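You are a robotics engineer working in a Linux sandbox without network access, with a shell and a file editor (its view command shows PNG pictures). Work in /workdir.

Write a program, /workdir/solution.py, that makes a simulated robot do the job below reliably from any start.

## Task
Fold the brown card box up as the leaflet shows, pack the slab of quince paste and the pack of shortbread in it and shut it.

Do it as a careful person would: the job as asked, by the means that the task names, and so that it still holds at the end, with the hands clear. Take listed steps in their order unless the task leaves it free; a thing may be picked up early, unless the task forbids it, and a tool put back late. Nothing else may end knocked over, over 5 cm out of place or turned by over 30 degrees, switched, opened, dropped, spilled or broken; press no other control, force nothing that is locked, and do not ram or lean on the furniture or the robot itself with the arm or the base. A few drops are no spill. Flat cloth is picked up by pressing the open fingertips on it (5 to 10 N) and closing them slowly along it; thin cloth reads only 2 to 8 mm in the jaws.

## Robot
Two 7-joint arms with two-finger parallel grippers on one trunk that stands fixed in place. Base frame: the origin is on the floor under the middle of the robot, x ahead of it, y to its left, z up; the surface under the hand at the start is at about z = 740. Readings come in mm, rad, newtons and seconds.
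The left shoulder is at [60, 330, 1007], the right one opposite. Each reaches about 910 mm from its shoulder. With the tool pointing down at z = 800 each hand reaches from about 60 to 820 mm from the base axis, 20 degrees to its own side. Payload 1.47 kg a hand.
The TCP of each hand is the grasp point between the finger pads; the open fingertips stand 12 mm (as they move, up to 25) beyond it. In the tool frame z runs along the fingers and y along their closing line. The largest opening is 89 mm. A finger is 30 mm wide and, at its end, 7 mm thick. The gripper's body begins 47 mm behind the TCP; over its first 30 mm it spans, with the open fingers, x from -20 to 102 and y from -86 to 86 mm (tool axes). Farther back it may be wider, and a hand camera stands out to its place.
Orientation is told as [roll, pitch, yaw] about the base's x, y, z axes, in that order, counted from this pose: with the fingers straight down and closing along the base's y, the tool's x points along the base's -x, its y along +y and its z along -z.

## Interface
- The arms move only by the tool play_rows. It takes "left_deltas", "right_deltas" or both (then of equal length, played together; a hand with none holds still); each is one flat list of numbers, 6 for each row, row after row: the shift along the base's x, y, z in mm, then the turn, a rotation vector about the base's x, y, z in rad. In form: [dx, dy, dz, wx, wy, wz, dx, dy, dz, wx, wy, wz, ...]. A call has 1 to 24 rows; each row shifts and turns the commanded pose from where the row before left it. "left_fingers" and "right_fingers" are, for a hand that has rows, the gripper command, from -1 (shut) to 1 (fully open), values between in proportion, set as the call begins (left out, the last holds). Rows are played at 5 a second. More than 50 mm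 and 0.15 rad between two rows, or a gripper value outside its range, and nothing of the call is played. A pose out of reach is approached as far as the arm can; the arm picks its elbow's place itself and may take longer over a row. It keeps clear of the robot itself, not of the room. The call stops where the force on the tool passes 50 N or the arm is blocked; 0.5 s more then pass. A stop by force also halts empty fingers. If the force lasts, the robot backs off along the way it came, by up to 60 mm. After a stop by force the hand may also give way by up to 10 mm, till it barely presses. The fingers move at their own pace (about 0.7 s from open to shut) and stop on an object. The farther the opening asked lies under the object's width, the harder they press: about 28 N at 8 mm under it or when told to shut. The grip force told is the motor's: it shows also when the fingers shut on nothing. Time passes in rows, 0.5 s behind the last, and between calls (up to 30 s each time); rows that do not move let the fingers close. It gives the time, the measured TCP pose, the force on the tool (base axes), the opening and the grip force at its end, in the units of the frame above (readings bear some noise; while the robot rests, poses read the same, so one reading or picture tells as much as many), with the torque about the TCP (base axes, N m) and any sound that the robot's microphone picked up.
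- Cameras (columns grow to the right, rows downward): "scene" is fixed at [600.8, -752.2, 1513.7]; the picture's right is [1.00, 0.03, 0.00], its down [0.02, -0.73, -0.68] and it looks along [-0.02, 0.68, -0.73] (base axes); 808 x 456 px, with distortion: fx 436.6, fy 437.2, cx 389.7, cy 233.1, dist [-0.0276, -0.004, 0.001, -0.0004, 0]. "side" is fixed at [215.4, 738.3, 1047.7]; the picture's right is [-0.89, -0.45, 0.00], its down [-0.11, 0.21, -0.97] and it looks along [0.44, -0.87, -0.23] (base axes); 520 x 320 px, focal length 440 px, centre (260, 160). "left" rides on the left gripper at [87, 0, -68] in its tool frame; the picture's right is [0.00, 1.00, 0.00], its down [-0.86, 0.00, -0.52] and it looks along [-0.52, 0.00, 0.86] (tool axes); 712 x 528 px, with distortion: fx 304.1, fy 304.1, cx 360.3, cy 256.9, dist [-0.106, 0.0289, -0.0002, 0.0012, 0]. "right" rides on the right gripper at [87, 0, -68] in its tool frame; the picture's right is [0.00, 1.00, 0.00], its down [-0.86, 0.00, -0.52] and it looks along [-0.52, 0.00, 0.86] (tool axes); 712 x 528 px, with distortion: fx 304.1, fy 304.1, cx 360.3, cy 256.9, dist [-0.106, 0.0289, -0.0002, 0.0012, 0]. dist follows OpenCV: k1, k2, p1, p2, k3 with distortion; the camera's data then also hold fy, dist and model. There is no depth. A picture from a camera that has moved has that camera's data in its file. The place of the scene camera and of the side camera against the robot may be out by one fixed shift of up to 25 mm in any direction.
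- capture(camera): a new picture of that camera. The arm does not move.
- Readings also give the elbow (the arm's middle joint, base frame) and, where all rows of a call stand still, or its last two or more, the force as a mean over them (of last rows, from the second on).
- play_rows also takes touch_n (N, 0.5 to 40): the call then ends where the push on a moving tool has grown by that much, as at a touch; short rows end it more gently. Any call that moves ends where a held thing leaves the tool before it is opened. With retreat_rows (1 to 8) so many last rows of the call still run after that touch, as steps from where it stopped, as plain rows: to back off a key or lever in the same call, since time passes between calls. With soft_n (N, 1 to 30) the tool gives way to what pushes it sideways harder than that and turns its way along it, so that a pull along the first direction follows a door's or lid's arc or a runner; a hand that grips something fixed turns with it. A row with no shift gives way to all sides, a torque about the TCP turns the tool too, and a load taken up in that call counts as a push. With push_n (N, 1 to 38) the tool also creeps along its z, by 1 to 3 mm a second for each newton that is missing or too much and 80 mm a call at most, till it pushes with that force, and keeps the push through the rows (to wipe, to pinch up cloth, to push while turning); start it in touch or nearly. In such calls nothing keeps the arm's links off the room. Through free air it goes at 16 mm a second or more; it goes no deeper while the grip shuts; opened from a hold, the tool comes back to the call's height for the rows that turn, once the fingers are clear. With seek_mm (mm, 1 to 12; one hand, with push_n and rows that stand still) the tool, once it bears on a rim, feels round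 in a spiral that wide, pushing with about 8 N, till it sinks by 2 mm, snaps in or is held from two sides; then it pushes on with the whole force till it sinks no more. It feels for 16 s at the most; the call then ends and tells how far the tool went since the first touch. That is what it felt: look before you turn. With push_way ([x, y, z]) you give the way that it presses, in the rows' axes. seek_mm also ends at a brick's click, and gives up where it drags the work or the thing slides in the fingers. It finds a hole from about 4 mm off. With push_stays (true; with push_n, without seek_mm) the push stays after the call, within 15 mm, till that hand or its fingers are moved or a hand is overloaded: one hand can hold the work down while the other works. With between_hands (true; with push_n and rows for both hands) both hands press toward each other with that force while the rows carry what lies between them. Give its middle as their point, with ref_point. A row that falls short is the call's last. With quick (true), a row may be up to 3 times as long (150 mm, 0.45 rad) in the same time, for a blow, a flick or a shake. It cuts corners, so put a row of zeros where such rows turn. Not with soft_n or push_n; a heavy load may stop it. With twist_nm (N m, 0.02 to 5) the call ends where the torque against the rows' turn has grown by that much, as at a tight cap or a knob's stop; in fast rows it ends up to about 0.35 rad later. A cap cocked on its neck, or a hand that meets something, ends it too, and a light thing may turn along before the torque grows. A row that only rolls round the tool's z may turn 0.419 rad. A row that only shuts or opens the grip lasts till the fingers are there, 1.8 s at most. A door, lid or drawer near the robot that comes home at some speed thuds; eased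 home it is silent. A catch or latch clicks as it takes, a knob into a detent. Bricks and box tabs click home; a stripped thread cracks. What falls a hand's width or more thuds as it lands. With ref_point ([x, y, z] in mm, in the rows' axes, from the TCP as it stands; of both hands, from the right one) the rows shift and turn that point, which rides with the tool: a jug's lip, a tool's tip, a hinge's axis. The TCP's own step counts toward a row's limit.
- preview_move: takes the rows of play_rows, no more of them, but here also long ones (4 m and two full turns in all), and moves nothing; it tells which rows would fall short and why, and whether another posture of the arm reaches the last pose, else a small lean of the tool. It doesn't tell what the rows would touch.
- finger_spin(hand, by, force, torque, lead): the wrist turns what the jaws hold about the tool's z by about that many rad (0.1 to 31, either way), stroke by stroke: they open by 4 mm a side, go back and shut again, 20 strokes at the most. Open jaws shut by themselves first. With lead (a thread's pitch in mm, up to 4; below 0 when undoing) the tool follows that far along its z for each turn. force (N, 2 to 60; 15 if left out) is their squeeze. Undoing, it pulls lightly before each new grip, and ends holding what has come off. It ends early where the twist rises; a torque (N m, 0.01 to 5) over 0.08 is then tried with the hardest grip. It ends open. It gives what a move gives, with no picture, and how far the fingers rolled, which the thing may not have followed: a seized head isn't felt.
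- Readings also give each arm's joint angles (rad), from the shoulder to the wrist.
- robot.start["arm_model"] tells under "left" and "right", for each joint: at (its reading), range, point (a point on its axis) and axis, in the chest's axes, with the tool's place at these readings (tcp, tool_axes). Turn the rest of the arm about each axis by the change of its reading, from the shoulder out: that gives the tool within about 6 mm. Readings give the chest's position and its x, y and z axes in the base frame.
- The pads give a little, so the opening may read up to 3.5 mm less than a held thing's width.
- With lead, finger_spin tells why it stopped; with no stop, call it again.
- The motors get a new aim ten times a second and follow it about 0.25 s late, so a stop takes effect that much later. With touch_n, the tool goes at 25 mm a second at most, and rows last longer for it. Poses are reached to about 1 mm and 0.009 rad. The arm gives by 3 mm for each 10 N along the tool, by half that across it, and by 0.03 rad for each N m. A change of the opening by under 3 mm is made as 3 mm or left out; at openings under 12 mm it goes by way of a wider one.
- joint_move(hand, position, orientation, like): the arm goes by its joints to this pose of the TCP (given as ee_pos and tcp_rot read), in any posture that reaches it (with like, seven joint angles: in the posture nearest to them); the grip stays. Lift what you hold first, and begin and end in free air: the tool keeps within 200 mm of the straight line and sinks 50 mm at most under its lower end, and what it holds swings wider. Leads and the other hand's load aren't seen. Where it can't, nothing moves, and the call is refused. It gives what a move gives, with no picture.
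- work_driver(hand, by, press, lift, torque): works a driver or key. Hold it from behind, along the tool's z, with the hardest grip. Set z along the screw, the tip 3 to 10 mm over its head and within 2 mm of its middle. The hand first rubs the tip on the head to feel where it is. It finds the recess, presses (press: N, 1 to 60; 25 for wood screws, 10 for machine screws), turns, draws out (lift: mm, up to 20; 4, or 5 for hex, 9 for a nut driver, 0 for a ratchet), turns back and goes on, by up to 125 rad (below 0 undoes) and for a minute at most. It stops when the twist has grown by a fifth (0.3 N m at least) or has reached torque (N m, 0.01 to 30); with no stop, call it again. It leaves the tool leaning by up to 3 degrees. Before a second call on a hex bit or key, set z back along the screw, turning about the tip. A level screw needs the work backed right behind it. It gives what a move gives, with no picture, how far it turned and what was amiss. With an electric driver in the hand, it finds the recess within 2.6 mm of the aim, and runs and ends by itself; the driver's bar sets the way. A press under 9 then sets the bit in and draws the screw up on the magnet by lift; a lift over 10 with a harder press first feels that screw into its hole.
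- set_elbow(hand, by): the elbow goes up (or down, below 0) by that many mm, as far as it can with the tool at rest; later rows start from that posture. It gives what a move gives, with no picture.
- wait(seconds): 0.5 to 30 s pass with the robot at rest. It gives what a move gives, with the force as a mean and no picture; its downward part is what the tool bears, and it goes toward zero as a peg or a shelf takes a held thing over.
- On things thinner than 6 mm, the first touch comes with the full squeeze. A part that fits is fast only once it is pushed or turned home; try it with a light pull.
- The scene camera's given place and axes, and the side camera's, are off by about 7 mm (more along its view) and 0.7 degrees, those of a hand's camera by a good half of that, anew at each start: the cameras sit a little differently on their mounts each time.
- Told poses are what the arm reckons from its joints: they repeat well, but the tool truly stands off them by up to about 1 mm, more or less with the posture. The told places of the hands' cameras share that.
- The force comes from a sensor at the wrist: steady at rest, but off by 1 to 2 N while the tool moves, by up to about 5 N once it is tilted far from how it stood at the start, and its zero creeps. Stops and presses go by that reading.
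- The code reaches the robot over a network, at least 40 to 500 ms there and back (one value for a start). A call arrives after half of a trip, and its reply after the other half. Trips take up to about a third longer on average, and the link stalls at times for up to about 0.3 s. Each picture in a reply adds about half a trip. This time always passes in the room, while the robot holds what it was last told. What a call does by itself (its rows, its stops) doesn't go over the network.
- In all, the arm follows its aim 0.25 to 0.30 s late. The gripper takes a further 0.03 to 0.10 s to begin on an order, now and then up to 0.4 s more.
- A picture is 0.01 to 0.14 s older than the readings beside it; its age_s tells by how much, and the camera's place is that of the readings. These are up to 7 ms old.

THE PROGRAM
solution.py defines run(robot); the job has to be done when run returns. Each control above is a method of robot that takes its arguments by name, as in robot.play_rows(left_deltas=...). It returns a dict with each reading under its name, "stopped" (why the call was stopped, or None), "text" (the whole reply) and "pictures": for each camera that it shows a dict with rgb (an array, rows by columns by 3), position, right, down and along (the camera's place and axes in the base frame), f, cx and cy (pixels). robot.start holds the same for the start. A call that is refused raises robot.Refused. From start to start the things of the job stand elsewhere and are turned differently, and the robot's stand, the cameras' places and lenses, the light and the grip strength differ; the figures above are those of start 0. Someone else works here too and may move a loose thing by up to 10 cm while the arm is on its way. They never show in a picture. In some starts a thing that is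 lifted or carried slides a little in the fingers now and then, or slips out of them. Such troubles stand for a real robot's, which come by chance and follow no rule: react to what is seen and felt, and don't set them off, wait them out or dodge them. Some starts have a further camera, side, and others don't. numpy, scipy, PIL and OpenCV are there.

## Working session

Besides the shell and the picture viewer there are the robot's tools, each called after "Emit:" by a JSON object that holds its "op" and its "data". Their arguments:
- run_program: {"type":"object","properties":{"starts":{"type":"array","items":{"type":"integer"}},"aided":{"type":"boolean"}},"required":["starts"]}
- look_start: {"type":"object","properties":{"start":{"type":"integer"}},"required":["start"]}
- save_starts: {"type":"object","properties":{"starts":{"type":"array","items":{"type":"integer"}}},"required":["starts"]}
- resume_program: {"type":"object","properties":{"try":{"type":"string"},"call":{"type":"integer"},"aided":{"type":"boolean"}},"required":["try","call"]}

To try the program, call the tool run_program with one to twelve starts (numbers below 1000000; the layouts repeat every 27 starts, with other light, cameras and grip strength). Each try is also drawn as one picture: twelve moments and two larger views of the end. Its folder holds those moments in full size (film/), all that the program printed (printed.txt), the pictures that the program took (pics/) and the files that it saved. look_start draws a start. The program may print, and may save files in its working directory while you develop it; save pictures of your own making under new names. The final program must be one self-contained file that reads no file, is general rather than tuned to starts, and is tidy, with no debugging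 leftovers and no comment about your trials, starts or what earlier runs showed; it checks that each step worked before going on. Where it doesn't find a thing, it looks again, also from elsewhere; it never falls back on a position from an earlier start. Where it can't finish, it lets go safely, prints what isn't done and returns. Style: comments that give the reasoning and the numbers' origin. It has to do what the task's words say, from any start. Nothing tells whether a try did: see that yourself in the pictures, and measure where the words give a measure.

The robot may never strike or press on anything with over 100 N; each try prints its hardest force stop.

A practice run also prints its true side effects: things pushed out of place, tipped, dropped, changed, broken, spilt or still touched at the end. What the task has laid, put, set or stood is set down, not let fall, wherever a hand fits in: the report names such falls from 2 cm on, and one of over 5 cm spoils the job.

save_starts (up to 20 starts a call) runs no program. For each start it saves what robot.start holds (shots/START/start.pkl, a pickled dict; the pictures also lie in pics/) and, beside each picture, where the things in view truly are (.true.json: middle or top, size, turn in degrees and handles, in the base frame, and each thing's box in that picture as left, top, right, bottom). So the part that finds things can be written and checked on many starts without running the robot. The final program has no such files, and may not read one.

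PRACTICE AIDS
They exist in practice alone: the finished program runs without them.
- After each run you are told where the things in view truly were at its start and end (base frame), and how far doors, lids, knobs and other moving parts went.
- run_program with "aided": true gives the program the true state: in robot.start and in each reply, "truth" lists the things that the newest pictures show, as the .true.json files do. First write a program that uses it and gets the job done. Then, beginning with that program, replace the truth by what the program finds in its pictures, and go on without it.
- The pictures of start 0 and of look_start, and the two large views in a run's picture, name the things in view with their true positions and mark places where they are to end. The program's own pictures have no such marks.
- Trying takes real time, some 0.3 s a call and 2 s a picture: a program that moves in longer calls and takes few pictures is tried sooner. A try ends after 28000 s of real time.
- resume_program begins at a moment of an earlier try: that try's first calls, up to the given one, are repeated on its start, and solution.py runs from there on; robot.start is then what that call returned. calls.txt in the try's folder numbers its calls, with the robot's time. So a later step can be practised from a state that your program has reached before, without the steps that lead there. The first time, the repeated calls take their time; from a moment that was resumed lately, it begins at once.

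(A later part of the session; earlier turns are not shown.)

```bash
cd /workdir && cat p4.py
```

```text
# ------------------------------------------------------------------------------------------------
# The job

DWELL = 12.0    # s. A crease keeps half of its fold at once, and somewhat more if held for this long:
KEEPS = 0.58
FORK = 43.0     # opening of a hand that stands astride a corner of the blank
HOLD = 36.0     # the holding hand's press: the table's grip then outweighs most of a folding push


class Crease:
    """Hand poses round a level crease that lies on the table; `out` points along the flat panel."""

    def __init__(self, box, at, out, spin):
        self.box, self.at, self.out, self.spin = box, vec(*at, 0), vec(*out, 0), spin

    def outwards(self):
        return self.box.axes() @ self.out

    def pad(self, distance, height, lean=4.0, width=OPEN, which=1):
        """The tip of the outer pad (which=1) or of the inner one (-1), so far out and so high."""
        point = self.at + distance * self.out + height * UP
        return self.box.pose(point, self.spin, lean * self.out[:2], width, which * width / 2 * self.out[:2])

    def on_panel(self, angle, radius, lean, width, which=1, drop=0.0):
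        """That pad's tip against its face of the panel, when the panel stands at `angle`."""
        distance, height = radius * polar(angle) + CARD / 2 * polar(angle - 90 * which)
        return self.pad(distance, height + CARD / 2 - drop, lean, width, which)


class Job:
    def __init__(self, robot):
        self.rig = Rig(robot)
        self.arms = self.rig.left, self.rig.right
        self.eyes = Eyes(self.rig)
        self.box = Box()
        self.goods = [Slab('slab of quince paste', QUINCE), Slab('pack of shortbread', SHORTBREAD)]
        self.packed = []
        self.front_arm = self.lid_arm = None

    # --- looking --------------------------------------------------------------------------------

    def survey(self):
        """Find the box and the goods from above; what is not seen is sought from other places."""
        pictures = []
        for spot in ((520, 250), (600, 450), (470, 130)):
            self.rig.play({arm: arm.path(arm.raised(170), arm.outlook(*spot), step=40) for arm in self.arms})
            for arm in self.arms:
                pictures.append(self.eyes.take(arm))
                arm.keep_unwound()
            self.eyes.map_table(pictures)
            missing = [] if self.eyes.find_box(self.box, pictures) else ['box']
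            for slab in self.goods:
                if slab not in self.packed:
                    slab.floor = 0.0
                    if not self.eyes.find_slab(slab, pictures, vec(620, 0), 750, least=0.55):
                        missing.append(slab.name)
            if not missing:
                return
        raise Failed(f'the {missing[0]} is nowhere to be seen')

    def look(self, arm, share=0.3):
        """Correct the box's place by a picture; False if the box is not where it was."""
        return self.eyes.fit(self.box, [self.eyes.take(arm)], share)

    def check_fold(self, arm, name, angles):
        """How far a crease stands folded, or None if it stands at none of these angles."""
        return self.eyes.measure_fold(self.box, name, self.eyes.take(arm), angles)

    # --- getting ready --------------------------------------------------------------------------

    def find_all(self):
        for arm in self.arms:
            arm.unwind()
        self.survey()
        self.front_arm, self.lid_arm = self.arms[::-1] if self.box.mirror > 0 else self.arms

    def work_place(self):
        """Near the edge, so that the far side is in reach and clear of the leaflet."""
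        return vec(self.eyes.table_edge + np.clip(590 - self.eyes.table_edge, 65, 108), -120 * self.box.mirror, 0)

    def nearer_arm(self, slab):
        return self.rig.left if slab.place[1] > self.box.place[1] + 74 * self.box.mirror else self.rig.right

    def slide_slab(self, arm, slab, target):
        """Drag a slab by its top: the pads grip it better than the table does."""
        lean = arm.lean_to_reach(slab.place)
        arm.travel(hand_pose(slab.point(110), 0, lean), 150, width=OPEN)
        if not self.approach(arm, slab, lambda height: hand_pose(slab.point(height), 0, lean), (90, 45)):
            return
        arm.move(hand_pose(slab.point(SLAB[2] + 12), 0, lean), width=0, step=8)
        if arm.touch(hand_pose(slab.point(SLAB[2] - 5), 0, lean)):
            arm.load(6 * UP, rows=4)
            arm.push(-UP, 6, arm.path(shifted(arm.aim, np.r_[target - slab.place[:2], 0]), step=10))
            slab.place[:2] = target
        arm.let_off(60 * UP)

    def clear_the_way(self):
        """Slide each of the goods out of the ground that the blank and the fingers will sweep."""
        for _ in range(6):
            stages = np.linspace(self.box.place, self.work_place(), 12)
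            room = distance_to(painted([o for place in stages for o in Box(place, self.box.mirror).outlines()]))
            in_the_way = [slab for slab in self.goods if room[painted(slab.outlines())].min() < 30]
            if not in_the_way:
                return
            slab = in_the_way[0]
            arm = self.nearer_arm(slab)
            free = self.eyes.bare | (distance_to(painted(slab.outlines())) < 25)
            radius = np.linalg.norm(SLAB[:2]) / 2
            fits = (room > radius + 40) & (distance_to(~free) > radius + 10)
            fits &= np.hypot(MAP_X - arm.shoulder[0], MAP_Y - arm.shoulder[1]) < 670
            fits &= (MAP_Y - slab.place[1]) * arm.side > -20
            if not fits.any():
                raise Failed(f'no free place for the {slab.name}')
            best = np.argmin(np.hypot(MAP_X - slab.place[0], MAP_Y - slab.place[1])[fits])
            self.slide_slab(arm, slab, vec(MAP_X[fits][best], MAP_Y[fits][best]))
            self.survey()
        raise Failed('the goods could not be moved clear of the blank')

    def corner_fork(self, arm, su, sv):
        """Poses for a hand whose two fingertips stand on the table astride a corner of the blank's end.

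        One fingertip is at the side edge; the other stays 3 mm off the end, for squeezed card buckles.
        """
        out = unit(vec(su, sv))
        middle = vec(57 * su, 339) if sv > 0 else vec(65 * su, -190.5)
        lean = np.linalg.norm(arm.lean_to_reach(self.box.world((*(middle + 30 * out), 0))))
        lean = -1.2 * lean * su * out       # only along the fingers' width, so that both tips stay down

        def at(place, back=0.0, height=0.0):
            point = (*(middle + back * out), height)
            return Box(place, self.box.mirror).pose(point, 45 * su * sv, lean, FORK, -FINGER_WIDE / 2 * out)
        return at

    def push_blank(self, start, target):
        """Push the blank along by two corners; fingertips on top of it would only slip."""
        error = target - start
        # How far each end must go across the blank. Pushing one end swings the other back by 0.4 of it.
        across = error[:2] @ polar(start[2] + error[2] / 2) - self.box.mirror * np.radians(error[2]) * vec(-175, 325)
        sides = np.where(across + 0.4 * across[::-1] > 0, -1, 1)
        forks = {arm: self.corner_fork(arm, su, sv) for arm, su, sv in zip((self.front_arm, self.lid_arm), sides, (-1, 1))}
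        if self.rig.play({arm: arm.path(at(start, 18, 200), at(start, 18, 40), at(start, 18, 26), step=35)
                          for arm, at in forks.items()}, dict.fromkeys(forks, FORK)):
            return
        if self.rig.play({arm: arm.path(at(start, 18, 9), step=4) for arm, at in forks.items()}, touch_n=4.0):
            return      # something has been put there meanwhile
        for arm, at in forks.items():
            arm.tare()
            # Just clear of the table. A corner may overhang it, and then the hand has nothing to touch.
            arm.move(shifted(arm.aim, 0.6 * UP) if arm.touch(at(start, 18, -3)) else at(start, 18, 1.3))
        count = int(max(np.linalg.norm(error[:2]) / 8, abs(error[2]) / 1.5)) + 2
        stages = [(start, back) for back in (12, 6, 0)] + [(place, 0) for place in np.linspace(start, target, count)]
        stages += [(target, 0), (target, 5), (target, 10)]
        self.rig.play({arm: [arm.aim + at(*stage) - at(start, 18) for stage in stages] for arm, at in forks.items()},
                      touch_n=8.0)

    def place_blank(self):
        for _ in range(6):
            self.clear_the_way()
            if np.all(abs(self.work_place() - self.box.place) < (6, 15, 2)):
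                return
            self.push_blank(self.box.place.copy(), self.work_place())
            self.survey()
        raise Failed('the blank could not be slid to the work place')

    def calibrate(self):
        """Look at the blank from three sides with each hand; that shows how the cameras sit."""
        pictures = []
        for arm, other, views in ((self.lid_arm, self.front_arm, ((0, 90, 150, -90), (-10, 150, 200, 0), (0, 150, 120, 90))),
                                  (self.front_arm, self.lid_arm, ((0, -20, 120, 90), (-10, -30, 200, 0), (0, -30, 130, -90)))):
            self.park(other)
            for u, v, z, spin in views:
                arm.travel(self.box.pose((u, v, z), spin), 150, width=OPEN)
                pictures.append(self.eyes.take(arm))
        return self.eyes.fit(self.box, pictures, 0.85, (10.0, 10.0, 3.0), mounts=True)

    def get_ready(self):
        for _ in range(3):
            self.place_blank()
            if self.calibrate():
                return
            self.survey()
        raise Failed('the blank could not be measured')

    def park(self, arm, spin=0.0):
        arm.travel(self.box.pose((-20, 450 if arm is self.lid_arm else -310, 200), spin), 170)

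    # --- holding --------------------------------------------------------------------------------

    def hold(self, arm, v, lean, width=30.0, force=HOLD, level=None):
        """Press the card down at (0, v), leaning along v, away from where the other hand works."""
        if level is None:
            level = CARD + FINGER_WIDE / 2 * abs(polar(lean)[1])    # a leaning finger stands on its corner
        def at(height):
            return self.box.pose((0, v, level + height), 90 * np.sign(lean), (0, lean), width)
        for _ in range(3):
            arm.travel(at(90), 130, width=width)
            if self.look(arm, 0.5):
                break
            self.survey()
            if self.box.is_flat():
                self.get_ready()
            self.park(self.front_arm if arm is self.lid_arm else self.lid_arm)
        else:
            raise Failed('the box was lost from sight')
        arm.move(at(8), step=15)
        if not arm.touch(at(-8), 3.0):
            raise Failed('the box was not under the holding hand')
        arm.bear_down(force)

    def brace(self, holder, reaction):
        """Set the sideways force on the holding hand, so that a push does not shift the blank."""
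        for _ in range(3):
            error = holder.force() - reaction
            if np.linalg.norm(error[:2]) < 2.5 and error[2] > 0.8 * holder.press:
                break
            aim = shifted(holder.aim, holder.compliance() @ (error * (1, 1, 0)))
            holder.attempt(*[aim] * 4, push_n=holder.press, push_way=[0.0, 0.0, -1.0], push_stays=True)

    # --- folding --------------------------------------------------------------------------------

    def meet_edge(self, arm, crease, length):
        """Set the outer pad down beside a flat panel and bring it up to the panel's edge."""
        arm.move(crease.pad(length + 7, 30), crease.pad(length + 7, 5), step=15, width=OPEN)
        arm.touch(crease.pad(length + 7, -2), step=1)
        arm.push(-crease.outwards(), 4)

    def prise(self, arm, holder, crease, length, force, angle):
        """No finger gets under flat card: press a pad against its edge and lift it by friction."""
        out = crease.outwards()
        arm.travel(crease.pad(length + 7, 90), 110, width=OPEN)
        self.brace(holder, -7 * out)
        for _ in range(4):
            self.look(arm)
            self.meet_edge(arm, crease, length)
            arm.load(force * out, rows=5)
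            arc = [shifted(arm.aim, length * ((polar(a)[0] - 1) * out + polar(a)[1] * UP)) for a in np.linspace(0, angle, 19)[1:]]
            arm.push(-out, force, arc)
            lifted = arm.force() @ out > 3
            arm.let_off(20 * out + (0 if lifted else 15) * UP)
            if lifted:
                self.brace(holder, -2 * out)
                return
            arm.move(crease.pad(length + 7, 90))
        raise Failed('a panel slipped off the pad each time')

    def fold_up(self, arm, holder, name, crease, length, radius, force, over, least):
        """Fold a flat panel up, and on to `over` degrees, till it stays at `least` or more by itself."""
        width, lean = 35.0, 12.0

        def pad(distance, height):
            return crease.pad(distance, height, lean, width)

        def on_panel(angle):
            return crease.on_panel(angle, radius, lean * np.clip((over - angle) / (over - 90), 0, 1), width)

        stands = None
        for _ in range(3):
            if stands is None:
                if self.box.folds[name] < 10:
                    self.prise(arm, holder, crease, length, force, 40)
                self.box.folds[name] = 19.0
                self.look(arm)
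                arm.move(pad(length + 10, 45), pad(length + 10, 30), step=10, width=width)
                arm.move(pad(length + 8, 3), step=10)
                # The edge now stands clear of the table and rides up the pad, till the tip is behind the panel.
                arm.move(*[crease.on_panel(a, length - 2, lean, width, drop=9) for a in range(14, 47, 4)],
                         pad(0.43 * length, 0.58 * length), pad(0.25 * length, radius - 2), on_panel(90), step=7)
            else:
                astride = length * polar(stands)[0] + 10
                arm.move(pad(astride, length + 20), pad(astride, radius), on_panel(90), step=7)
                over += 4
            arm.move(*[on_panel(a) for a in np.linspace(90, over, 9)], step=7)
            arm.move(*[shifted(arm.aim, (on_panel(over) - arm.pose())[:3])] * 2)   # make up what the arm gives
            self.rig.wait(DWELL)
            arm.reckon_aim()
            arm.move(*[crease.on_panel(a, radius, 0, width) for a in np.linspace(over, 85, 7)],
                     crease.pad(20, radius, 0, width), step=8)
            arm.move(crease.pad(20, 110, 0, width), step=15)
            self.box.folds[name] = KEEPS * over
            stands = self.check_fold(arm, name, np.arange(40, 116, 0.75))
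            if stands is None:
                self.box.folds[name] = 0.0
            elif stands >= least:
                return
        raise Failed('a panel would not stay folded')

    def fold_sides(self):
        self.park(self.front_arm, -90)
        self.hold(self.lid_arm, 45, 25)
        for su in (1, -1):
            # Beyond 142 degrees the ears would be bent back by the panels that still lie flat.
< truncated lines 292-370 >
...36 * polar(front + top) + (CARD / 2 + gap) * polar(front + top - 90)
            return crease.pad(distance, height + CARD / 2, lean, width, -1)

        if again:
            # Once rolled, the walls spring back to a hook; the outer finger stands that up.
            arm.move(crease.pad(52, 110, 30, 60), crease.pad(52, 38, 30, 60), step=12, width=60)
            arm.move(crease.pad(17, 45, 30, width), step=5, width=width)
        else:
            arm.move(shifted(behind(35, 45, 40, 25), 60 * UP), width=width)
            arm.move(behind(35, 45, 40, 25), behind(35, 45, 40), step=10)
            arm.move(behind(60, 52, 40), behind(88, 60, 36), step=5)
            arm.move(behind(89, 75, 28), behind(90, 90, 20), step=3)
        arm.move(crease.pad(2, 44, 8, width), crease.pad(2, 36, 0, width), crease.pad(2, 6, 0, width), step=2, swing=2.3)
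        # The tabs scrape over the base; the fingers rise as they shut, which lifts the inner wall a little.
        for width, height in ((30, 7), (22, 10), (16, 13), (10, 13), (0, 12)):
            arm.move(*[crease.pad(2, height, 0, max(width, 10))] * 4, width=width)
        # Pushed down as the grip eases, the pads slip and draw the inner wall's tabs into their slots.
        arm.move(shifted(arm.aim, -arm.compliance() @ ((30 - arm.force()[2]) * UP)), step=3)
        arm.move(*[arm.aim] * 4, width=30)
        arm.move(crease.pad(2, 100, 0, 10), step=10)
        self.box.folds.update(front=90.0, top=77.0, inner=102.0)
        self.box.folds.update({name: 89.0 for name in PANELS if name[0] == 'side' or name[::2] == ('ear', -1)})
        self.look(arm)

    def press_tabs_home(self):
        arm = self.front_arm
        arm.move(self.box.pose((0, -81, RIM + 12), 0), width=0)
        arm.tare()
        arm.touch(self.box.pose((0, -81, RIM - 8), 0), 3.0)
        for force in (12, 20):
            if self.rig.heard.count('click') < 2:
                arm.load(force * UP, rows=8)
        arm.let_off(60 * UP)
        return self.rig.heard.count('click') >= 2

    def fold_front(self):
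        self.hold(self.lid_arm, 25, 24, width=0, force=28)
        crease = Crease(self.box, (0, -HALF), (0, -1), 0)
        self.rig.heard = ''
        for _ in range(3):
            self.raise_front(crease)
            if self.crease_wall_top(crease):
                break
            self.box.folds.update(front=0.0, top=0.0)
        else:
            raise Failed('the front wall could not be raised')
        for attempt in range(3):
            self.tuck_inner_wall(crease, again=attempt > 0)
            if self.press_tabs_home():
                break
        else:
            raise Failed('the tabs of the inner wall did not click into their slots')
        self.park(self.front_arm, -90)
        self.lid_arm.let_off(110 * UP)

    def hold_front_wall(self):
        self.hold(self.front_arm, -HALF - CARD / 2, -30, force=20, level=RIM)

    def flap_crease(self):
        return Crease(self.box, (0, LID_END), (0, 1), 0)

    def lift_lid(self, top, least):
        """Lift the lid by its flap to `top` degrees, till it stays at `least` or more by itself.

        The pull keeps the lid's own crease nearly straight, so that it is the back wall's that gives.
        """
        arm, crease, width = self.lid_arm, self.flap_crease(), 36.0

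        def at(angle, back=0.0):
            # The hand lags the flap a little, which spares the wrist and steadies the lid's crease.
            slope = 0.8 * angle + max(self.box.folds['flap'], 30)
            v, z = (HALF, CARD / 2) + (WALL + LID + np.clip(angle / 10, 0, 1)) * polar(angle) + (18 + back) * polar(slope)
            return self.box.pose((0, v, z), 0, (0, 90 - slope))

        for _ in range(3):
            stands = self.box.folds['back']
            if stands + self.box.folds['flap'] < 45:
                # The table leaves no room to pinch a flap that lies so flat: scoop its edge up first.
                arm.travel(crease.pad(FLAP + 10, 70, 35, width), 130, width=width)
                self.look(arm)
                arm.move(crease.pad(FLAP + 10, 12, 35, width), step=12)
                arm.move(*[crease.pad(distance, height, lean, width) for distance, height, lean
                           in ((FLAP + 10, 5.5, 35), (FLAP - 10, 5.5, 35), (23, 48, 42))], at(21), step=4)
                stands = 21
            else:
                arm.travel(at(stands, 80), 130, width=width)
                arm.move(at(stands), step=12)
            arm.move(at(stands), width=0)
            arm.move(*[at(a) for a in np.linspace(stands, top, 25)[1:]])
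            self.rig.wait(3)
            arm.move(*[at(a) for a in np.linspace(top, 30, 11)[1:]])
            arm.move(at(30), width=40)
            arm.move(at(30, 80))
            if (self.check_fold(arm, 'back', np.arange(-2, 50, 1.0)) or 0) >= least:
                return
        raise Failed('the back wall would not stay raised')

    def raise_back_wall(self):
        """Stand the back wall up with the lid in line above it. The flap, bent up a little, is the handle."""
        self.park(self.lid_arm)
        self.hold(self.front_arm, 165, -25)
        self.prise(self.lid_arm, self.front_arm, self.flap_crease(), FLAP, 17, 45)
        self.front_arm.let_off(120 * UP)
        self.box.folds['flap'] = 21.0
        self.hold_front_wall()
        self.lift_lid(100, least=10)
        self.park(self.lid_arm, 90)
        self.front_arm.let_off(90 * UP)

    def fold_wings_and_flap(self):
        """The table backs the lid meanwhile: one finger of the holding hand is on it, one in the tray.

        The wings must stand square by themselves to pass inside the side walls. The flap is left
        springy, for only its push on the inner wall keeps the lid down.
        """
        arm, holder = self.lid_arm, self.front_arm
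        self.hold(holder, 115, 0, width=OPEN)
        self.box.folds['back'] = 0.0
        for su in (1, -1):
            crease = Crease(self.box, (su * LID_HALF, 255), (su, 0), 90)
            self.fold_up(arm, holder, ('wing', su), crease, WING, 34, 17, over=155, least=86)
        arm.travel(self.flap_crease().pad(FLAP + 10, 90, 12, 35), 110, width=35)
        self.fold_up(arm, holder, 'flap', self.flap_crease(), FLAP, 37, 17, over=108, least=54)
        self.park(arm)
        holder.let_off(130 * UP)
        self.box.folds.update(back=1.0, lid=2.0)    # held flat so long, they hardly spring up again
        self.park(holder)

    # --- packing --------------------------------------------------------------------------------

    def approach(self, arm, slab, pose_at, heights):
        """Come down over a slab in stages and look at each; False if it is no longer there."""
        for height in heights:
            arm.move(pose_at(height), step=20)
            before = slab.place.copy()
            seen = self.eyes.find_slab(slab, [self.eyes.take(arm)], before[:2], 120)
            if not seen or np.linalg.norm((slab.place - before)[:2]) > 20:
                arm.move(shifted(arm.aim, 80 * UP))
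                return False
        arm.tare()
        return True

    def grasp(self, arm, slab):
        """Take a slab across its width; False if it was not where it had been seen."""
        def at(height):
            return hand_pose(slab.point(height), spin + wrapped(slab.place[2] - spin, 180), width=SLAB[1])

        spin = wrapped(slab.place[2], 180)
        arm.travel(at(110), 190, width=78)
        if not self.approach(arm, slab, at, (90, 32)):
            return False
        arm.move(at(26), step=8)
        if not arm.touch(at(4), 3.0, step=4):
            arm.move(at(4), width=SLAB[1] - 9)
            if abs(arm.read('width') - SLAB[1]) < 5:
                return True
        arm.move(arm.aim, width=78)
        arm.move(shifted(arm.aim, 100 * UP))
        return False

    def carry_in(self, arm, slab, v_down, v_end):
        """Carry a slab into the tray and set it down; False if it slipped out on the way."""
        def at(v, height):
            return self.box.pose((0, v, CARD + 4 + height), 0, width=SLAB[1]) - askew

        askew = np.zeros(6)
        lifted = np.r_[arm.aim[:2], at(v_down, 70)[2], arm.aim[3:]]      # no higher than it takes to clear the walls
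        for poses, step in (([shifted(arm.aim, 12 * UP)], 4), ([lifted, at(v_down, 70)], 20)):
            if arm.attempt(*poses, step=step, carrying=True) or arm.read('width') < SLAB[1] - 5:
                return False
        # The slab may have slid along between the fingers.
        picture = self.eyes.take(arm)
        self.eyes.fit(self.box, [picture], 0.3)
        slab.floor = CARD + 70
        if self.eyes.find_slab(slab, [picture], arm.aim[:2], 50) and abs(slab.place[0] - arm.aim[0]) > 5:
            askew[0] = slab.place[0] - arm.aim[0]
        arm.tare()
        arm.move(at(v_down, 70))
        arm.attempt(at(v_down, 4), step=5, touch_n=4.0, carrying=True)
        arm.attempt(shifted(arm.aim, (v_end - v_down) * self.box.axes()[:, 1]), step=4, carrying=True)
        arm.touch(at(v_end, -4), step=1.5)
        arm.move(arm.aim, width=SLAB[1] + 7)
        arm.move(shifted(arm.aim, 100 * UP), step=20)
        return True

    def lies_in_tray(self, arm, slab, v):
        """Look whether a slab lies flat and square in its half of the tray."""
        slab.floor = CARD
        if not self.eyes.find_slab(slab, [self.eyes.take(arm)], self.box.world((0, v, 0))[:2], 40, least=0.55):
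            return False
        off = self.box.local(slab.place) - (0, v)
        return abs(off[0]) < 12 and abs(off[1]) < 15 and abs(wrapped(slab.place[2] - self.box.place[2], 180)) < 8

    def pack(self, slab, v_down, v_end):
        """Lower a slab into the tray at `v_down`, where the hand's links clear the walls; leave it at `v_end`."""
        for _ in range(7):
            arm = self.nearer_arm(slab)
            out = slab.place[:2] - arm.shoulder
            if np.linalg.norm(out) > 700:
                self.slide_slab(arm, slab, arm.shoulder + 660 * unit(out))
            elif self.grasp(arm, slab) and self.carry_in(arm, slab, v_down, v_end) and self.lies_in_tray(arm, slab, v_end):
                self.packed.append(slab)
                self.park(arm)
                return
            self.survey()
        raise Failed(f'the {slab.name} is not packed')

    # --- shutting -------------------------------------------------------------------------------

    def on_lid(self, gape, along, off=CARD / 2):
        """(v, z) of a place on the lid when it is `gape` degrees from shut and the back wall stands."""
        return (HALF, WALL + CARD / 2) + along * polar(180 - gape) + off * polar(90 - gape)

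    def pusher(self, point, lean=30.0):
        """The open lid hand, with the back of its leading fingertip at (v, z)."""
        return self.box.pose((0, *point), 0, (0, lean), OPEN, (0, -OPEN / 2 - FINGER_THICK))

    def closing(self, gape):
        """The lid hand on the lid. Low down it turns with the lid, its rear finger behind the back wall."""
        lean = min(30, gape + 8)
        low = ((OPEN + FINGER_THICK) * polar(lean)[0] - 3) / polar(min(gape, 22))[0]
        return self.pusher(self.on_lid(gape, np.interp(gape, (45, 80), (low, 131))), lean)

    def swing_lid_over(self):
        def behind_lid(angle, radius):
            return self.pusher((HALF, CARD / 2) + radius * polar(angle) + CARD / 2 * polar(angle - 90))

        arm = self.lid_arm
        self.hold_front_wall()
        self.lift_lid(70, least=17)     # from 17 degrees on, a finger gets under it
        arm.travel(self.pusher((350, 200)), 200, width=OPEN)
        arm.move(self.pusher((335, 55)), step=20)
        arm.move(self.pusher((275, 55)), *[behind_lid(*at) for at in ((35, 198), (50, 193), (60, 190), (75, 188), (90, 186))],
                 step=11)
        arm.move(*[self.closing(gape) for gape in np.arange(85, 32, -2.5)])
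        self.front_arm.let_off(self.box.axes() @ (0, -45, 80))

    def tuck_flap(self):
        """The front hand guides the flap in behind the front wall while the lid hand lowers the lid."""
        arm, other = self.lid_arm, self.front_arm

        def guide(point):
            return self.box.pose((0, *point), -90, (0, -30), 40, (0, FINGER_WIDE / 2))

        def on_flap(fold):
            return guide(self.on_lid(22, LID, 0) + 32 * polar(158 + fold) + CARD / 2 * polar(68 + fold))

        arm.move(*[self.closing(gape) for gape in range(32, 21, -2)])
        other.move(on_flap(30), step=10)
        other.move(*[on_flap(fold) for fold in np.linspace(30, 105, 16)])
        gapes = np.linspace(21, 12, 10)
        self.rig.play({arm: [self.closing(gape) for gape in gapes],
                       other: [guide((-70.5, np.interp(gape, (17, 22), (71, 85)))) for gape in gapes]})
        other.move(guide((-85, 75)), guide((-130, 130)), step=6)
        arm.attempt(*[self.closing(gape) for gape in range(11, -2, -1)], touch_n=20.0)
        self.rig.wait(5)
        arm.move(shifted(arm.aim, self.box.axes() @ (0, 6, 12)), step=2)
        arm.move(shifted(arm.aim, self.box.axes() @ (0, 40, 120)))
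        self.box.folds.update(back=88.0, lid=93.0, flap=87.0)
        self.look(arm)
        return (self.check_fold(arm, 'lid', np.arange(45, 97, 1.0)) or 0) > 82

    def shut_lid(self):
        self.swing_lid_over()
        for _ in range(3):
            if self.tuck_flap():
                for arm in self.arms:
                    self.park(arm)
                return
            self.lid_arm.move(self.lid_arm.raised(200), *[self.closing(gape) for gape in np.arange(70, 32, -2.5)])
        raise Failed('the lid does not stay shut')

    def steps(self):
        """The leaflet's steps in their order, with the goods packed before the last."""
        return [('find the things', self.find_all), ('slide the blank into reach', self.get_ready),
                ('fold the sides up', self.fold_sides), ('fold the ears in', self.fold_ears),
                ('roll the front wall over', self.fold_front), ('raise the back wall', self.raise_back_wall),
                ('fold the wings and the flap', self.fold_wings_and_flap),
                ('pack the quince paste', lambda: self.pack(self.goods[0], -18, -19)),
                ('pack the shortbread', lambda: self.pack(self.goods[1], 48, 38)), ('shut the lid', self.shut_lid)]


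def run(robot):
    job = Job(robot)
    steps = job.steps()
    for number, (_, step) in enumerate(steps):
        try:
            step()
        except (Failed, robot.Refused) as trouble:
            print(f'Stopped, for {trouble}. Not done:', '; '.join(what for what, _ in steps[number:]))
            break
    else:
        print('The box is folded, packed and shut.')
        return
    for arm in sorted(job.arms, key=lambda arm: arm.press):     # the holding hand goes last
        try:
            arm.let_go()
        except (Failed, robot.Refused) as trouble:
            print(f'The {arm.name} hand is not clear: {trouble}')
```

```bash
cd /workdir && sed -n 288,374p p4.py
```

```text
        self.park(self.front_arm, -90)
        self.hold(self.lid_arm, 45, 25)
        for su in (1, -1):
            # Beyond 142 degrees the ears would be bent back by the panels that still lie flat.
            crease = Crease(self.box, (su * HALF, -45), (su, 0), -90)
            self.fold_up(self.front_arm, self.lid_arm, ('side', su), crease, WALL, 42, 15, over=141, least=74)
        self.lid_arm.let_off(90 * UP)

    def fold_ear(self, su, sv, over):
        """Turn an ear with the nearly shut fingers as a fork: a push would only bend the side over."""
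        arm = self.front_arm

        def at(angle, height=28):
            along, across = 38 * polar(angle)
            return self.box.pose((su * (HALF - across), sv * (EAR_HINGE + along), height), su * sv * (angle - 90))

        stands = 0.0
        for _ in range(3):
            arm.travel(at(stands, 95), 95, width=45)
            self.look(arm)
            arm.move(at(stands), step=15)
            arm.move(at(stands), width=9)
            arm.move(*[at(a) for a in np.linspace(stands, over, 22)])
            self.rig.wait(DWELL)
            arm.move(*[at(a) for a in np.linspace(over, 85, 9)])
            arm.move(at(85), at(85), at(85, 95), step=20, width=25)
            self.box.folds['ear', su, sv] = 86.0
            stands = self.check_fold(arm, ('ear', su, sv), np.arange(30, 116, 1.0)) or 0.0
            self.box.folds['ear', su, sv] = stands
            if stands > 75:
                return
        raise Failed('an ear would not stay folded in')

    def fold_ears(self):
        self.hold(self.lid_arm, 235, 25, force=25)
        for su, sv, over in ((-1, -1, 150), (1, -1, 150), (1, 1, 156), (-1, 1, 156)):
            self.fold_ear(su, sv, over)
        self.park(self.front_arm)
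        self.lid_arm.let_off(90 * UP)

    def raise_front(self, crease):
        """Stand the front wall up, with the wall top and the inner wall in line above it."""
        arm, length = self.front_arm, INNER_END - HALF
        self.prise(arm, self.lid_arm, Crease(self.box, (0, -146), (0, -1), 0), INNER_END - 146, 11, 50)
        # The edge has sprung back only part way, so a second stroke has the pad well below it.
        self.meet_edge(arm, crease, length)
        start, out = arm.aim, crease.outwards()
        arm.move(*[shifted(start, z * UP - out * (length - np.sqrt((length - min(4, z / 10)) ** 2 - (z + 4) ** 2)))
                   for z in range(4, 65, 4)])

        # A leaning finger slides in to the front wall itself: a push farther out would fold the wall top.
        def at(angle, radius, width=30.0):
            return crease.on_panel(angle, radius, np.clip(80 - angle, 0, 42), width)

        arm.move(*[crease.pad(distance, 64, lean) for distance, lean in zip(np.linspace(82, 76, 7), np.linspace(8, 42, 7))],
                 at(38, 75, OPEN), step=5)
        arm.move(at(38, 72), step=8, width=30)
        arm.move(at(38, 49), *[at(angle, 49) for angle in range(40, 96, 5)], step=7)
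        self.rig.wait(3)

    def crease_wall_top(self, crease):
        """Crease the wall top by pulling the front wall out from under the fork that holds the inner wall.

        A crease softens once it gives, so of the two close ones only the first to give takes the
        fold. If that is the inner wall's, the wall cannot be rolled far enough for the tabs.
        """
        arm, width = self.front_arm, 16.0
        arm.move(crease.pad(8, 48, 0, 30), step=5)
        arm.move(crease.pad(8, 48, 0, width), crease.pad(8, 48, 0, width), step=3, width=width)
        arm.move(*[crease.on_panel(a, 47, -25 * min(1, (85 - a) / 70), width, -1) for a in np.linspace(85, 1, 24)])
        self.rig.wait(10)
        arm.move(crease.pad(42, 35, 0, width, -1), step=5)
        arm.move(arm.aim, width=60)
        arm.move(crease.pad(40, 120, 0, width, -1), step=10)
        self.box.folds.update(front=35.0, top=44.0)
        return (self.check_fold(arm, 'top', np.arange(0, 90, 2.0)) or 0) > 15

    def tuck_inner_wall(self, crease, again):
        """The inner finger rolls the inner wall over and down; the jaws then shut on the double wall."""
        arm, width = self.front_arm, 42.0

        def behind(front, top, lean, gap=0.0):
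            distance, height = WALL * polar(front) + 36 * polar(front + top) + (CARD / 2 + gap) * polar(front + top - 90)
            return crease.pad(distance, height + CARD / 2, lean, width, -1)

        if again:
            # Once rolled, the walls spring back to a hook; the outer finger stands that up.
```

```bash
cd /workdir && cat p1.py
```

```text
"""Fold the brown card box, pack the quince paste and the shortbread, shut the lid.

The flat blank is first slid to a place where both arms reach all of it. One hand then holds it
down while the other folds. The hand cameras follow the box with a model of its panels.

Lengths are in mm, forces in N, angles in degrees. A pose is (x, y, z, spin, lean x, lean y): the
place of the shut fingertips, the hand's turn about its own axis (0: camera on the far side), and
a level vector that tells how far, and which way, the hand's body leans from upright.
"""
import re

import cv2
import numpy as np
from scipy.spatial.transform import Rotation

TABLE = 740.0                       # height of the table top, as given
UP = np.array([0.0, 0.0, 1.0])
SHUT_TIP = 25.0                     # the shut fingertips stand this far beyond the TCP
OPEN = 89.0                         # largest opening
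FINGER_WIDE, FINGER_THICK = 30.0, 7.0


class Failed(Exception):
    """A step could not be done; the message says which."""


def vec(*values):
    return np.array(values, float)


def unit(vector):
    return vector / np.linalg.norm(vector)


def polar(angle):
    return vec(np.cos(np.radians(angle)), np.sin(np.radians(angle)))


def turn(angle, axis=UP):
    return Rotation.from_rotvec(np.radians(angle) * np.asarray(axis, float)).as_matrix()


def leaning(lean):
    """Rotation that tips the upright towards the level vector `lean`, by that vector's length."""
    return turn(1.0, (-lean[1], lean[0], 0.0))


def tool_axes(pose):
    return leaning(pose[4:]) @ turn(pose[3]) @ np.diag([1.0, -1.0, -1.0])


def shifted(pose, shift):
    return pose + np.r_[shift, 0.0, 0.0, 0.0]


def at_least(pose, height):
    return np.r_[pose[:2], max(pose[2], TABLE + height), pose[3:]]


def wrapped(angle, period=360.0):
    return (angle + period / 2) % period - period / 2


def tip_setback(width):
    """How far the fingertips stand behind their shut place: each swings on a link 55 mm long."""
    return 54.7 - np.sqrt(55.0 ** 2 - (width / 2 - 9.0) ** 2)


def hand_pose(point, spin, lean=(0.0, 0.0), width=0.0, offset=(0.0, 0.0)):
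    """Pose that puts the fingertips' middle, or the place `offset` beside it, at `point`."""
    return np.r_[np.asarray(point, float) - leaning(lean) @ vec(*offset, tip_setback(width)), spin, lean]


# ------------------------------------------------------------------------------------------------
# The arms

class Rig:
    """The robot with its newest readings; plays paths of poses as rows."""

    def __init__(self, robot):
        self.robot = robot
        self.reply = robot.start
        self.heard = ''
        self.left, self.right = Arm(self, 'left'), Arm(self, 'right')

    def call(self, control, **arguments):
        reply = getattr(self.robot, control)(**arguments)
        if control != 'capture':        # a picture comes without readings
            self.reply = reply
        self.heard += reply.get('heard') or ''
        return reply

    def wait(self, seconds):
        self.call('wait', seconds=seconds)

    def play(self, paths, widths=None, carrying=False, **options):
        """Play one list of poses for each arm. Returns None, or 'touch', 'slip' or 'blocked'."""
        arms, count = list(paths), max(len(path) for path in paths.values())
        rows = [[paths[arm][min(row, len(paths[arm]) - 1)] for arm in arms] for row in range(count)]
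        for arm, width in (widths or {}).items():
            options[arm.name + '_fingers'] = float(np.clip(2 * width / OPEN - 1, -1, 1))
        stops = 0
        while rows and stops < 5:
            # A stop sets the aims back, so that the way to the next row may take several.
            parts = max(len(arm.path(pose, step=45, swing=7.1)) for arm, pose in zip(arms, rows[0]))
            rows[:1] = np.linspace([arm.aim for arm in arms], rows[0], parts + 1)[1:]
            deltas = {arm.name + '_deltas': arm.rows(path) for arm, path in zip(arms, zip(*rows[:24]))}
            stopped = self.call('play_rows', **deltas, **options)['stopped']
            for arm in arms:
                arm.catch_up(stopped or 'out of reach' in self.reply['text'])
            if not stopped:
                rows = rows[24:]
                continue
            holders = [arm for arm in (self.left, self.right) if arm.press and arm not in arms]
            if 'as was asked' in stopped:
                return 'touch'
            if 'held thing left' in stopped:
                # Leaving card that the fingers only pressed on is told as a slip too.
                if carrying:
                    return 'slip'
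            elif holders and f'{holders[0].name} hand' in stopped:
                # A jolt of the box has overloaded the hand that holds it, and so ended its push.
                holders[0].catch_up(stopped)
                holders[0].bear_down(holders[0].press)
            else:
                return 'blocked'
            row = re.search(r'row (\d+)', stopped)
            rows = rows[min(max(1, int(row.group(1)) - 1) if row else 0, len(rows) - 1):]
            stops += 1
        return 'blocked' if rows else None


class Arm:
    """One arm. `aim` is the commanded pose, which under load is not where the hand stands."""

    def __init__(self, rig, name):
        self.rig, self.name = rig, name
        self.side = 1.0 if name == 'left' else -1.0
        self.model = rig.robot.start['arm_model'][name]
        self.shoulder = vec(*self.model['point'][0][:2])
        self.zero = np.zeros(3)
        self.press = 0.0        # the force with which the hand is to hold the box down
        self.aim = np.zeros(6)
        self.aim = self.pose()

    def read(self, key):
        return np.array(self.rig.reply[f'{self.name}_{key}'], float)

    def force(self):
        return self.read('ft_force') - self.zero

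    def tare(self):
        """In free air: take the force reading as zero, and the aim as reached."""
        self.zero = self.read('ft_force')
        self.aim = self.pose()

    def pose(self):
        axes = Rotation.from_euler('xyz', self.read('tcp_rot')).as_matrix() @ np.diag([-1.0, 1.0, -1.0])
        up = -axes[:, 2]
        lean = np.degrees(up[:2] / np.sinc(np.arccos(min(up[2], 1.0)) / np.pi))
        ahead = leaning(lean).T @ axes[:, 0]
        spin = self.aim[3] + wrapped(np.degrees(np.arctan2(ahead[1], ahead[0])) - self.aim[3])
        return np.r_[self.read('ee_pos') - SHUT_TIP * up, spin, lean]

    def compliance(self):
        """How far the fingertips give per newton, as a matrix: soft joints, and a soft hand."""
        axes, points, frame, origin = [], [], np.eye(3), np.zeros(3)
        changes = np.degrees(self.read('joint angles') - self.model['at'])
        for axis, point, change in zip(self.model['axis'], self.model['point'], changes):
            axes.append(frame @ axis)
            points.append(frame @ point + origin)
            frame = turn(change, axes[-1]) @ frame
            origin = points[-1] - frame @ point
        along = tool_axes(self.aim)[:, 2]
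        levers = np.cross(axes, frame @ self.model['tcp'] + origin + 20 * along - np.array(points))
        # Fitted to how the hand gives way when it pushes on the table; the outer joints are softer.
        joints = 0.82e-6 * vec(1, 1, 1.5, 1.5, 1.5, 1.9, 1.9)
        return (levers.T * joints) @ levers + 0.17 * np.eye(3) + 0.13 * np.outer(along, along)

    def rows(self, path):
        deltas = []
        for pose in path:
            before, after = tool_axes(self.aim), tool_axes(pose)
            deltas += list(pose[:3] - self.aim[:3] - SHUT_TIP * (after - before)[:, 2])
            deltas += list(Rotation.from_matrix(after @ before.T).as_rotvec())
            self.aim = np.array(pose, float)
        return [float(delta) for delta in deltas]

    def catch_up(self, stopped):
        """Rows are relative, so errors add up: in free air the measured pose corrects the aim."""
        if stopped:
            self.aim = self.pose()
        elif np.linalg.norm(self.force()) < 1.5:
            self.aim = self.aim + 0.6 * (self.pose() - self.aim)

    def reckon_aim(self):
        """After a force-led push the aim lies beyond the hand by what the arm gives."""
        self.aim[:3] = self.pose()[:3] - self.compliance() @ self.force()

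    def path(self, *poses, step=30.0, swing=7.0):
        """Straight lines through the poses, in rows of at most `step` mm and `swing` degrees."""
        rows, start = [], self.aim
        for pose in poses:
            change = pose - start
            count = int(max(1, np.ceil(np.linalg.norm(change[:3]) / step), np.ceil(np.linalg.norm(change[3:]) / swing)))
            rows += [start + change * (row + 1) / count for row in range(count)]
            start = pose
        return rows

    def attempt(self, *poses, step=30.0, swing=7.0, width=None, **options):
        widths = None if width is None else {self: width}
        return self.rig.play({self: self.path(*poses, step=step, swing=swing)}, widths, **options)

    def move(self, *poses, **options):
        if self.attempt(*poses, **options) == 'blocked':
            raise Failed(f'the {self.name} hand was blocked')

    def touch(self, pose, force=2.0, step=2.0):
        """Go slowly towards the pose; True if the hand met something on the way."""
        return self.attempt(pose, step=step, touch_n=force) is not None

    def raised(self, height):
        return at_least(self.aim, height)

    def travel(self, pose, height, width=None):
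        """Go to a pose with an empty hand, by way of a safe height over the table."""
        self.keep_unwound()
        self.move(self.raised(height), at_least(pose, height), pose, step=40, width=width)
        self.tare()

    def push(self, way, force, poses=None, rows=5, **options):
        """Creep along `way` till the push is `force`, and keep it so through the poses."""
        self.move(*(poses or [self.aim] * rows), push_n=float(force), push_way=[float(x) for x in way], **options)
        self.reckon_aim()

    def load(self, reaction, rows=7, **options):
        """Build up a force on the hand; creeping the way the arm gives keeps side forces out."""
        way = -unit(self.compliance() @ reaction)
        self.push(way, -reaction @ way, rows=rows, **options)

    def bear_down(self, force):
        """Press down, and keep pressing while the other hand works."""
        self.press = force
        self.load(force * UP, push_stays=True)

    def let_off(self, shift):
        """Take the load off where the hand stands, so that it drags nothing along; then leave."""
        self.press = 0.0
        self.reckon_aim()
        here = np.r_[self.pose()[:3], self.aim[3:]]
        self.move(*self.path(here, step=8), shifted(here, shift), step=15)
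        self.tare()

    def lean_to_reach(self, point):
        """Upright, the hand reaches 725 mm from the shoulder; each degree of lean adds 4 mm."""
        out = np.asarray(point[:2]) - self.shoulder
        return -unit(out) * np.clip((np.linalg.norm(out) - 690) / 4, 0, 40)

    def outlook(self, x=520, y=250):
        """High over the table, with the camera looking nearly straight down."""
        return vec(x, y * self.side, TABLE + 370, 0, -24, 0)

    def unwind(self):
        """Go to the outlook by the joints, into a posture with the elbow up and all joints in mid range."""
        self.move(self.raised(370), np.r_[450, 300 * self.side, TABLE + 370, self.aim[3:]], step=40)
        pose = self.outlook()
        axes = tool_axes(pose)
        reply = self.rig.call(
            'joint_move', hand=self.name, position=[float(x) for x in pose[:3] - SHUT_TIP * axes[:, 2]],
            orientation=[float(x) for x in Rotation.from_matrix(axes @ np.diag([-1.0, 1.0, -1.0])).as_euler('xyz')],
            like=[0.0, 0.2, 0.3, 1.6, 0.0, 1.3, 0.1])
        self.aim = pose
        self.tare()
        if reply['stopped']:
            raise Failed(f'the {self.name} arm was blocked')

    def keep_unwound(self):
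        """Near the shoulder the first and third joints can wind up against each other, towards their ends."""
        if abs(self.read('joint angles')[0]) > 1.9:
            self.unwind()

    def let_go(self):
        """Set down a slab if the hand has one, open a little, and rise clear."""
        width = float(self.read('width'))
        self.let_off(np.zeros(3))
        if width > 40 and self.read('finger_force') > 8:
            self.touch(np.r_[self.aim[:2], TABLE + 2, self.aim[3:]], 4.0, step=4)
        self.move(self.aim, width=width + 10)
        self.move(self.raised(260), step=15)
```

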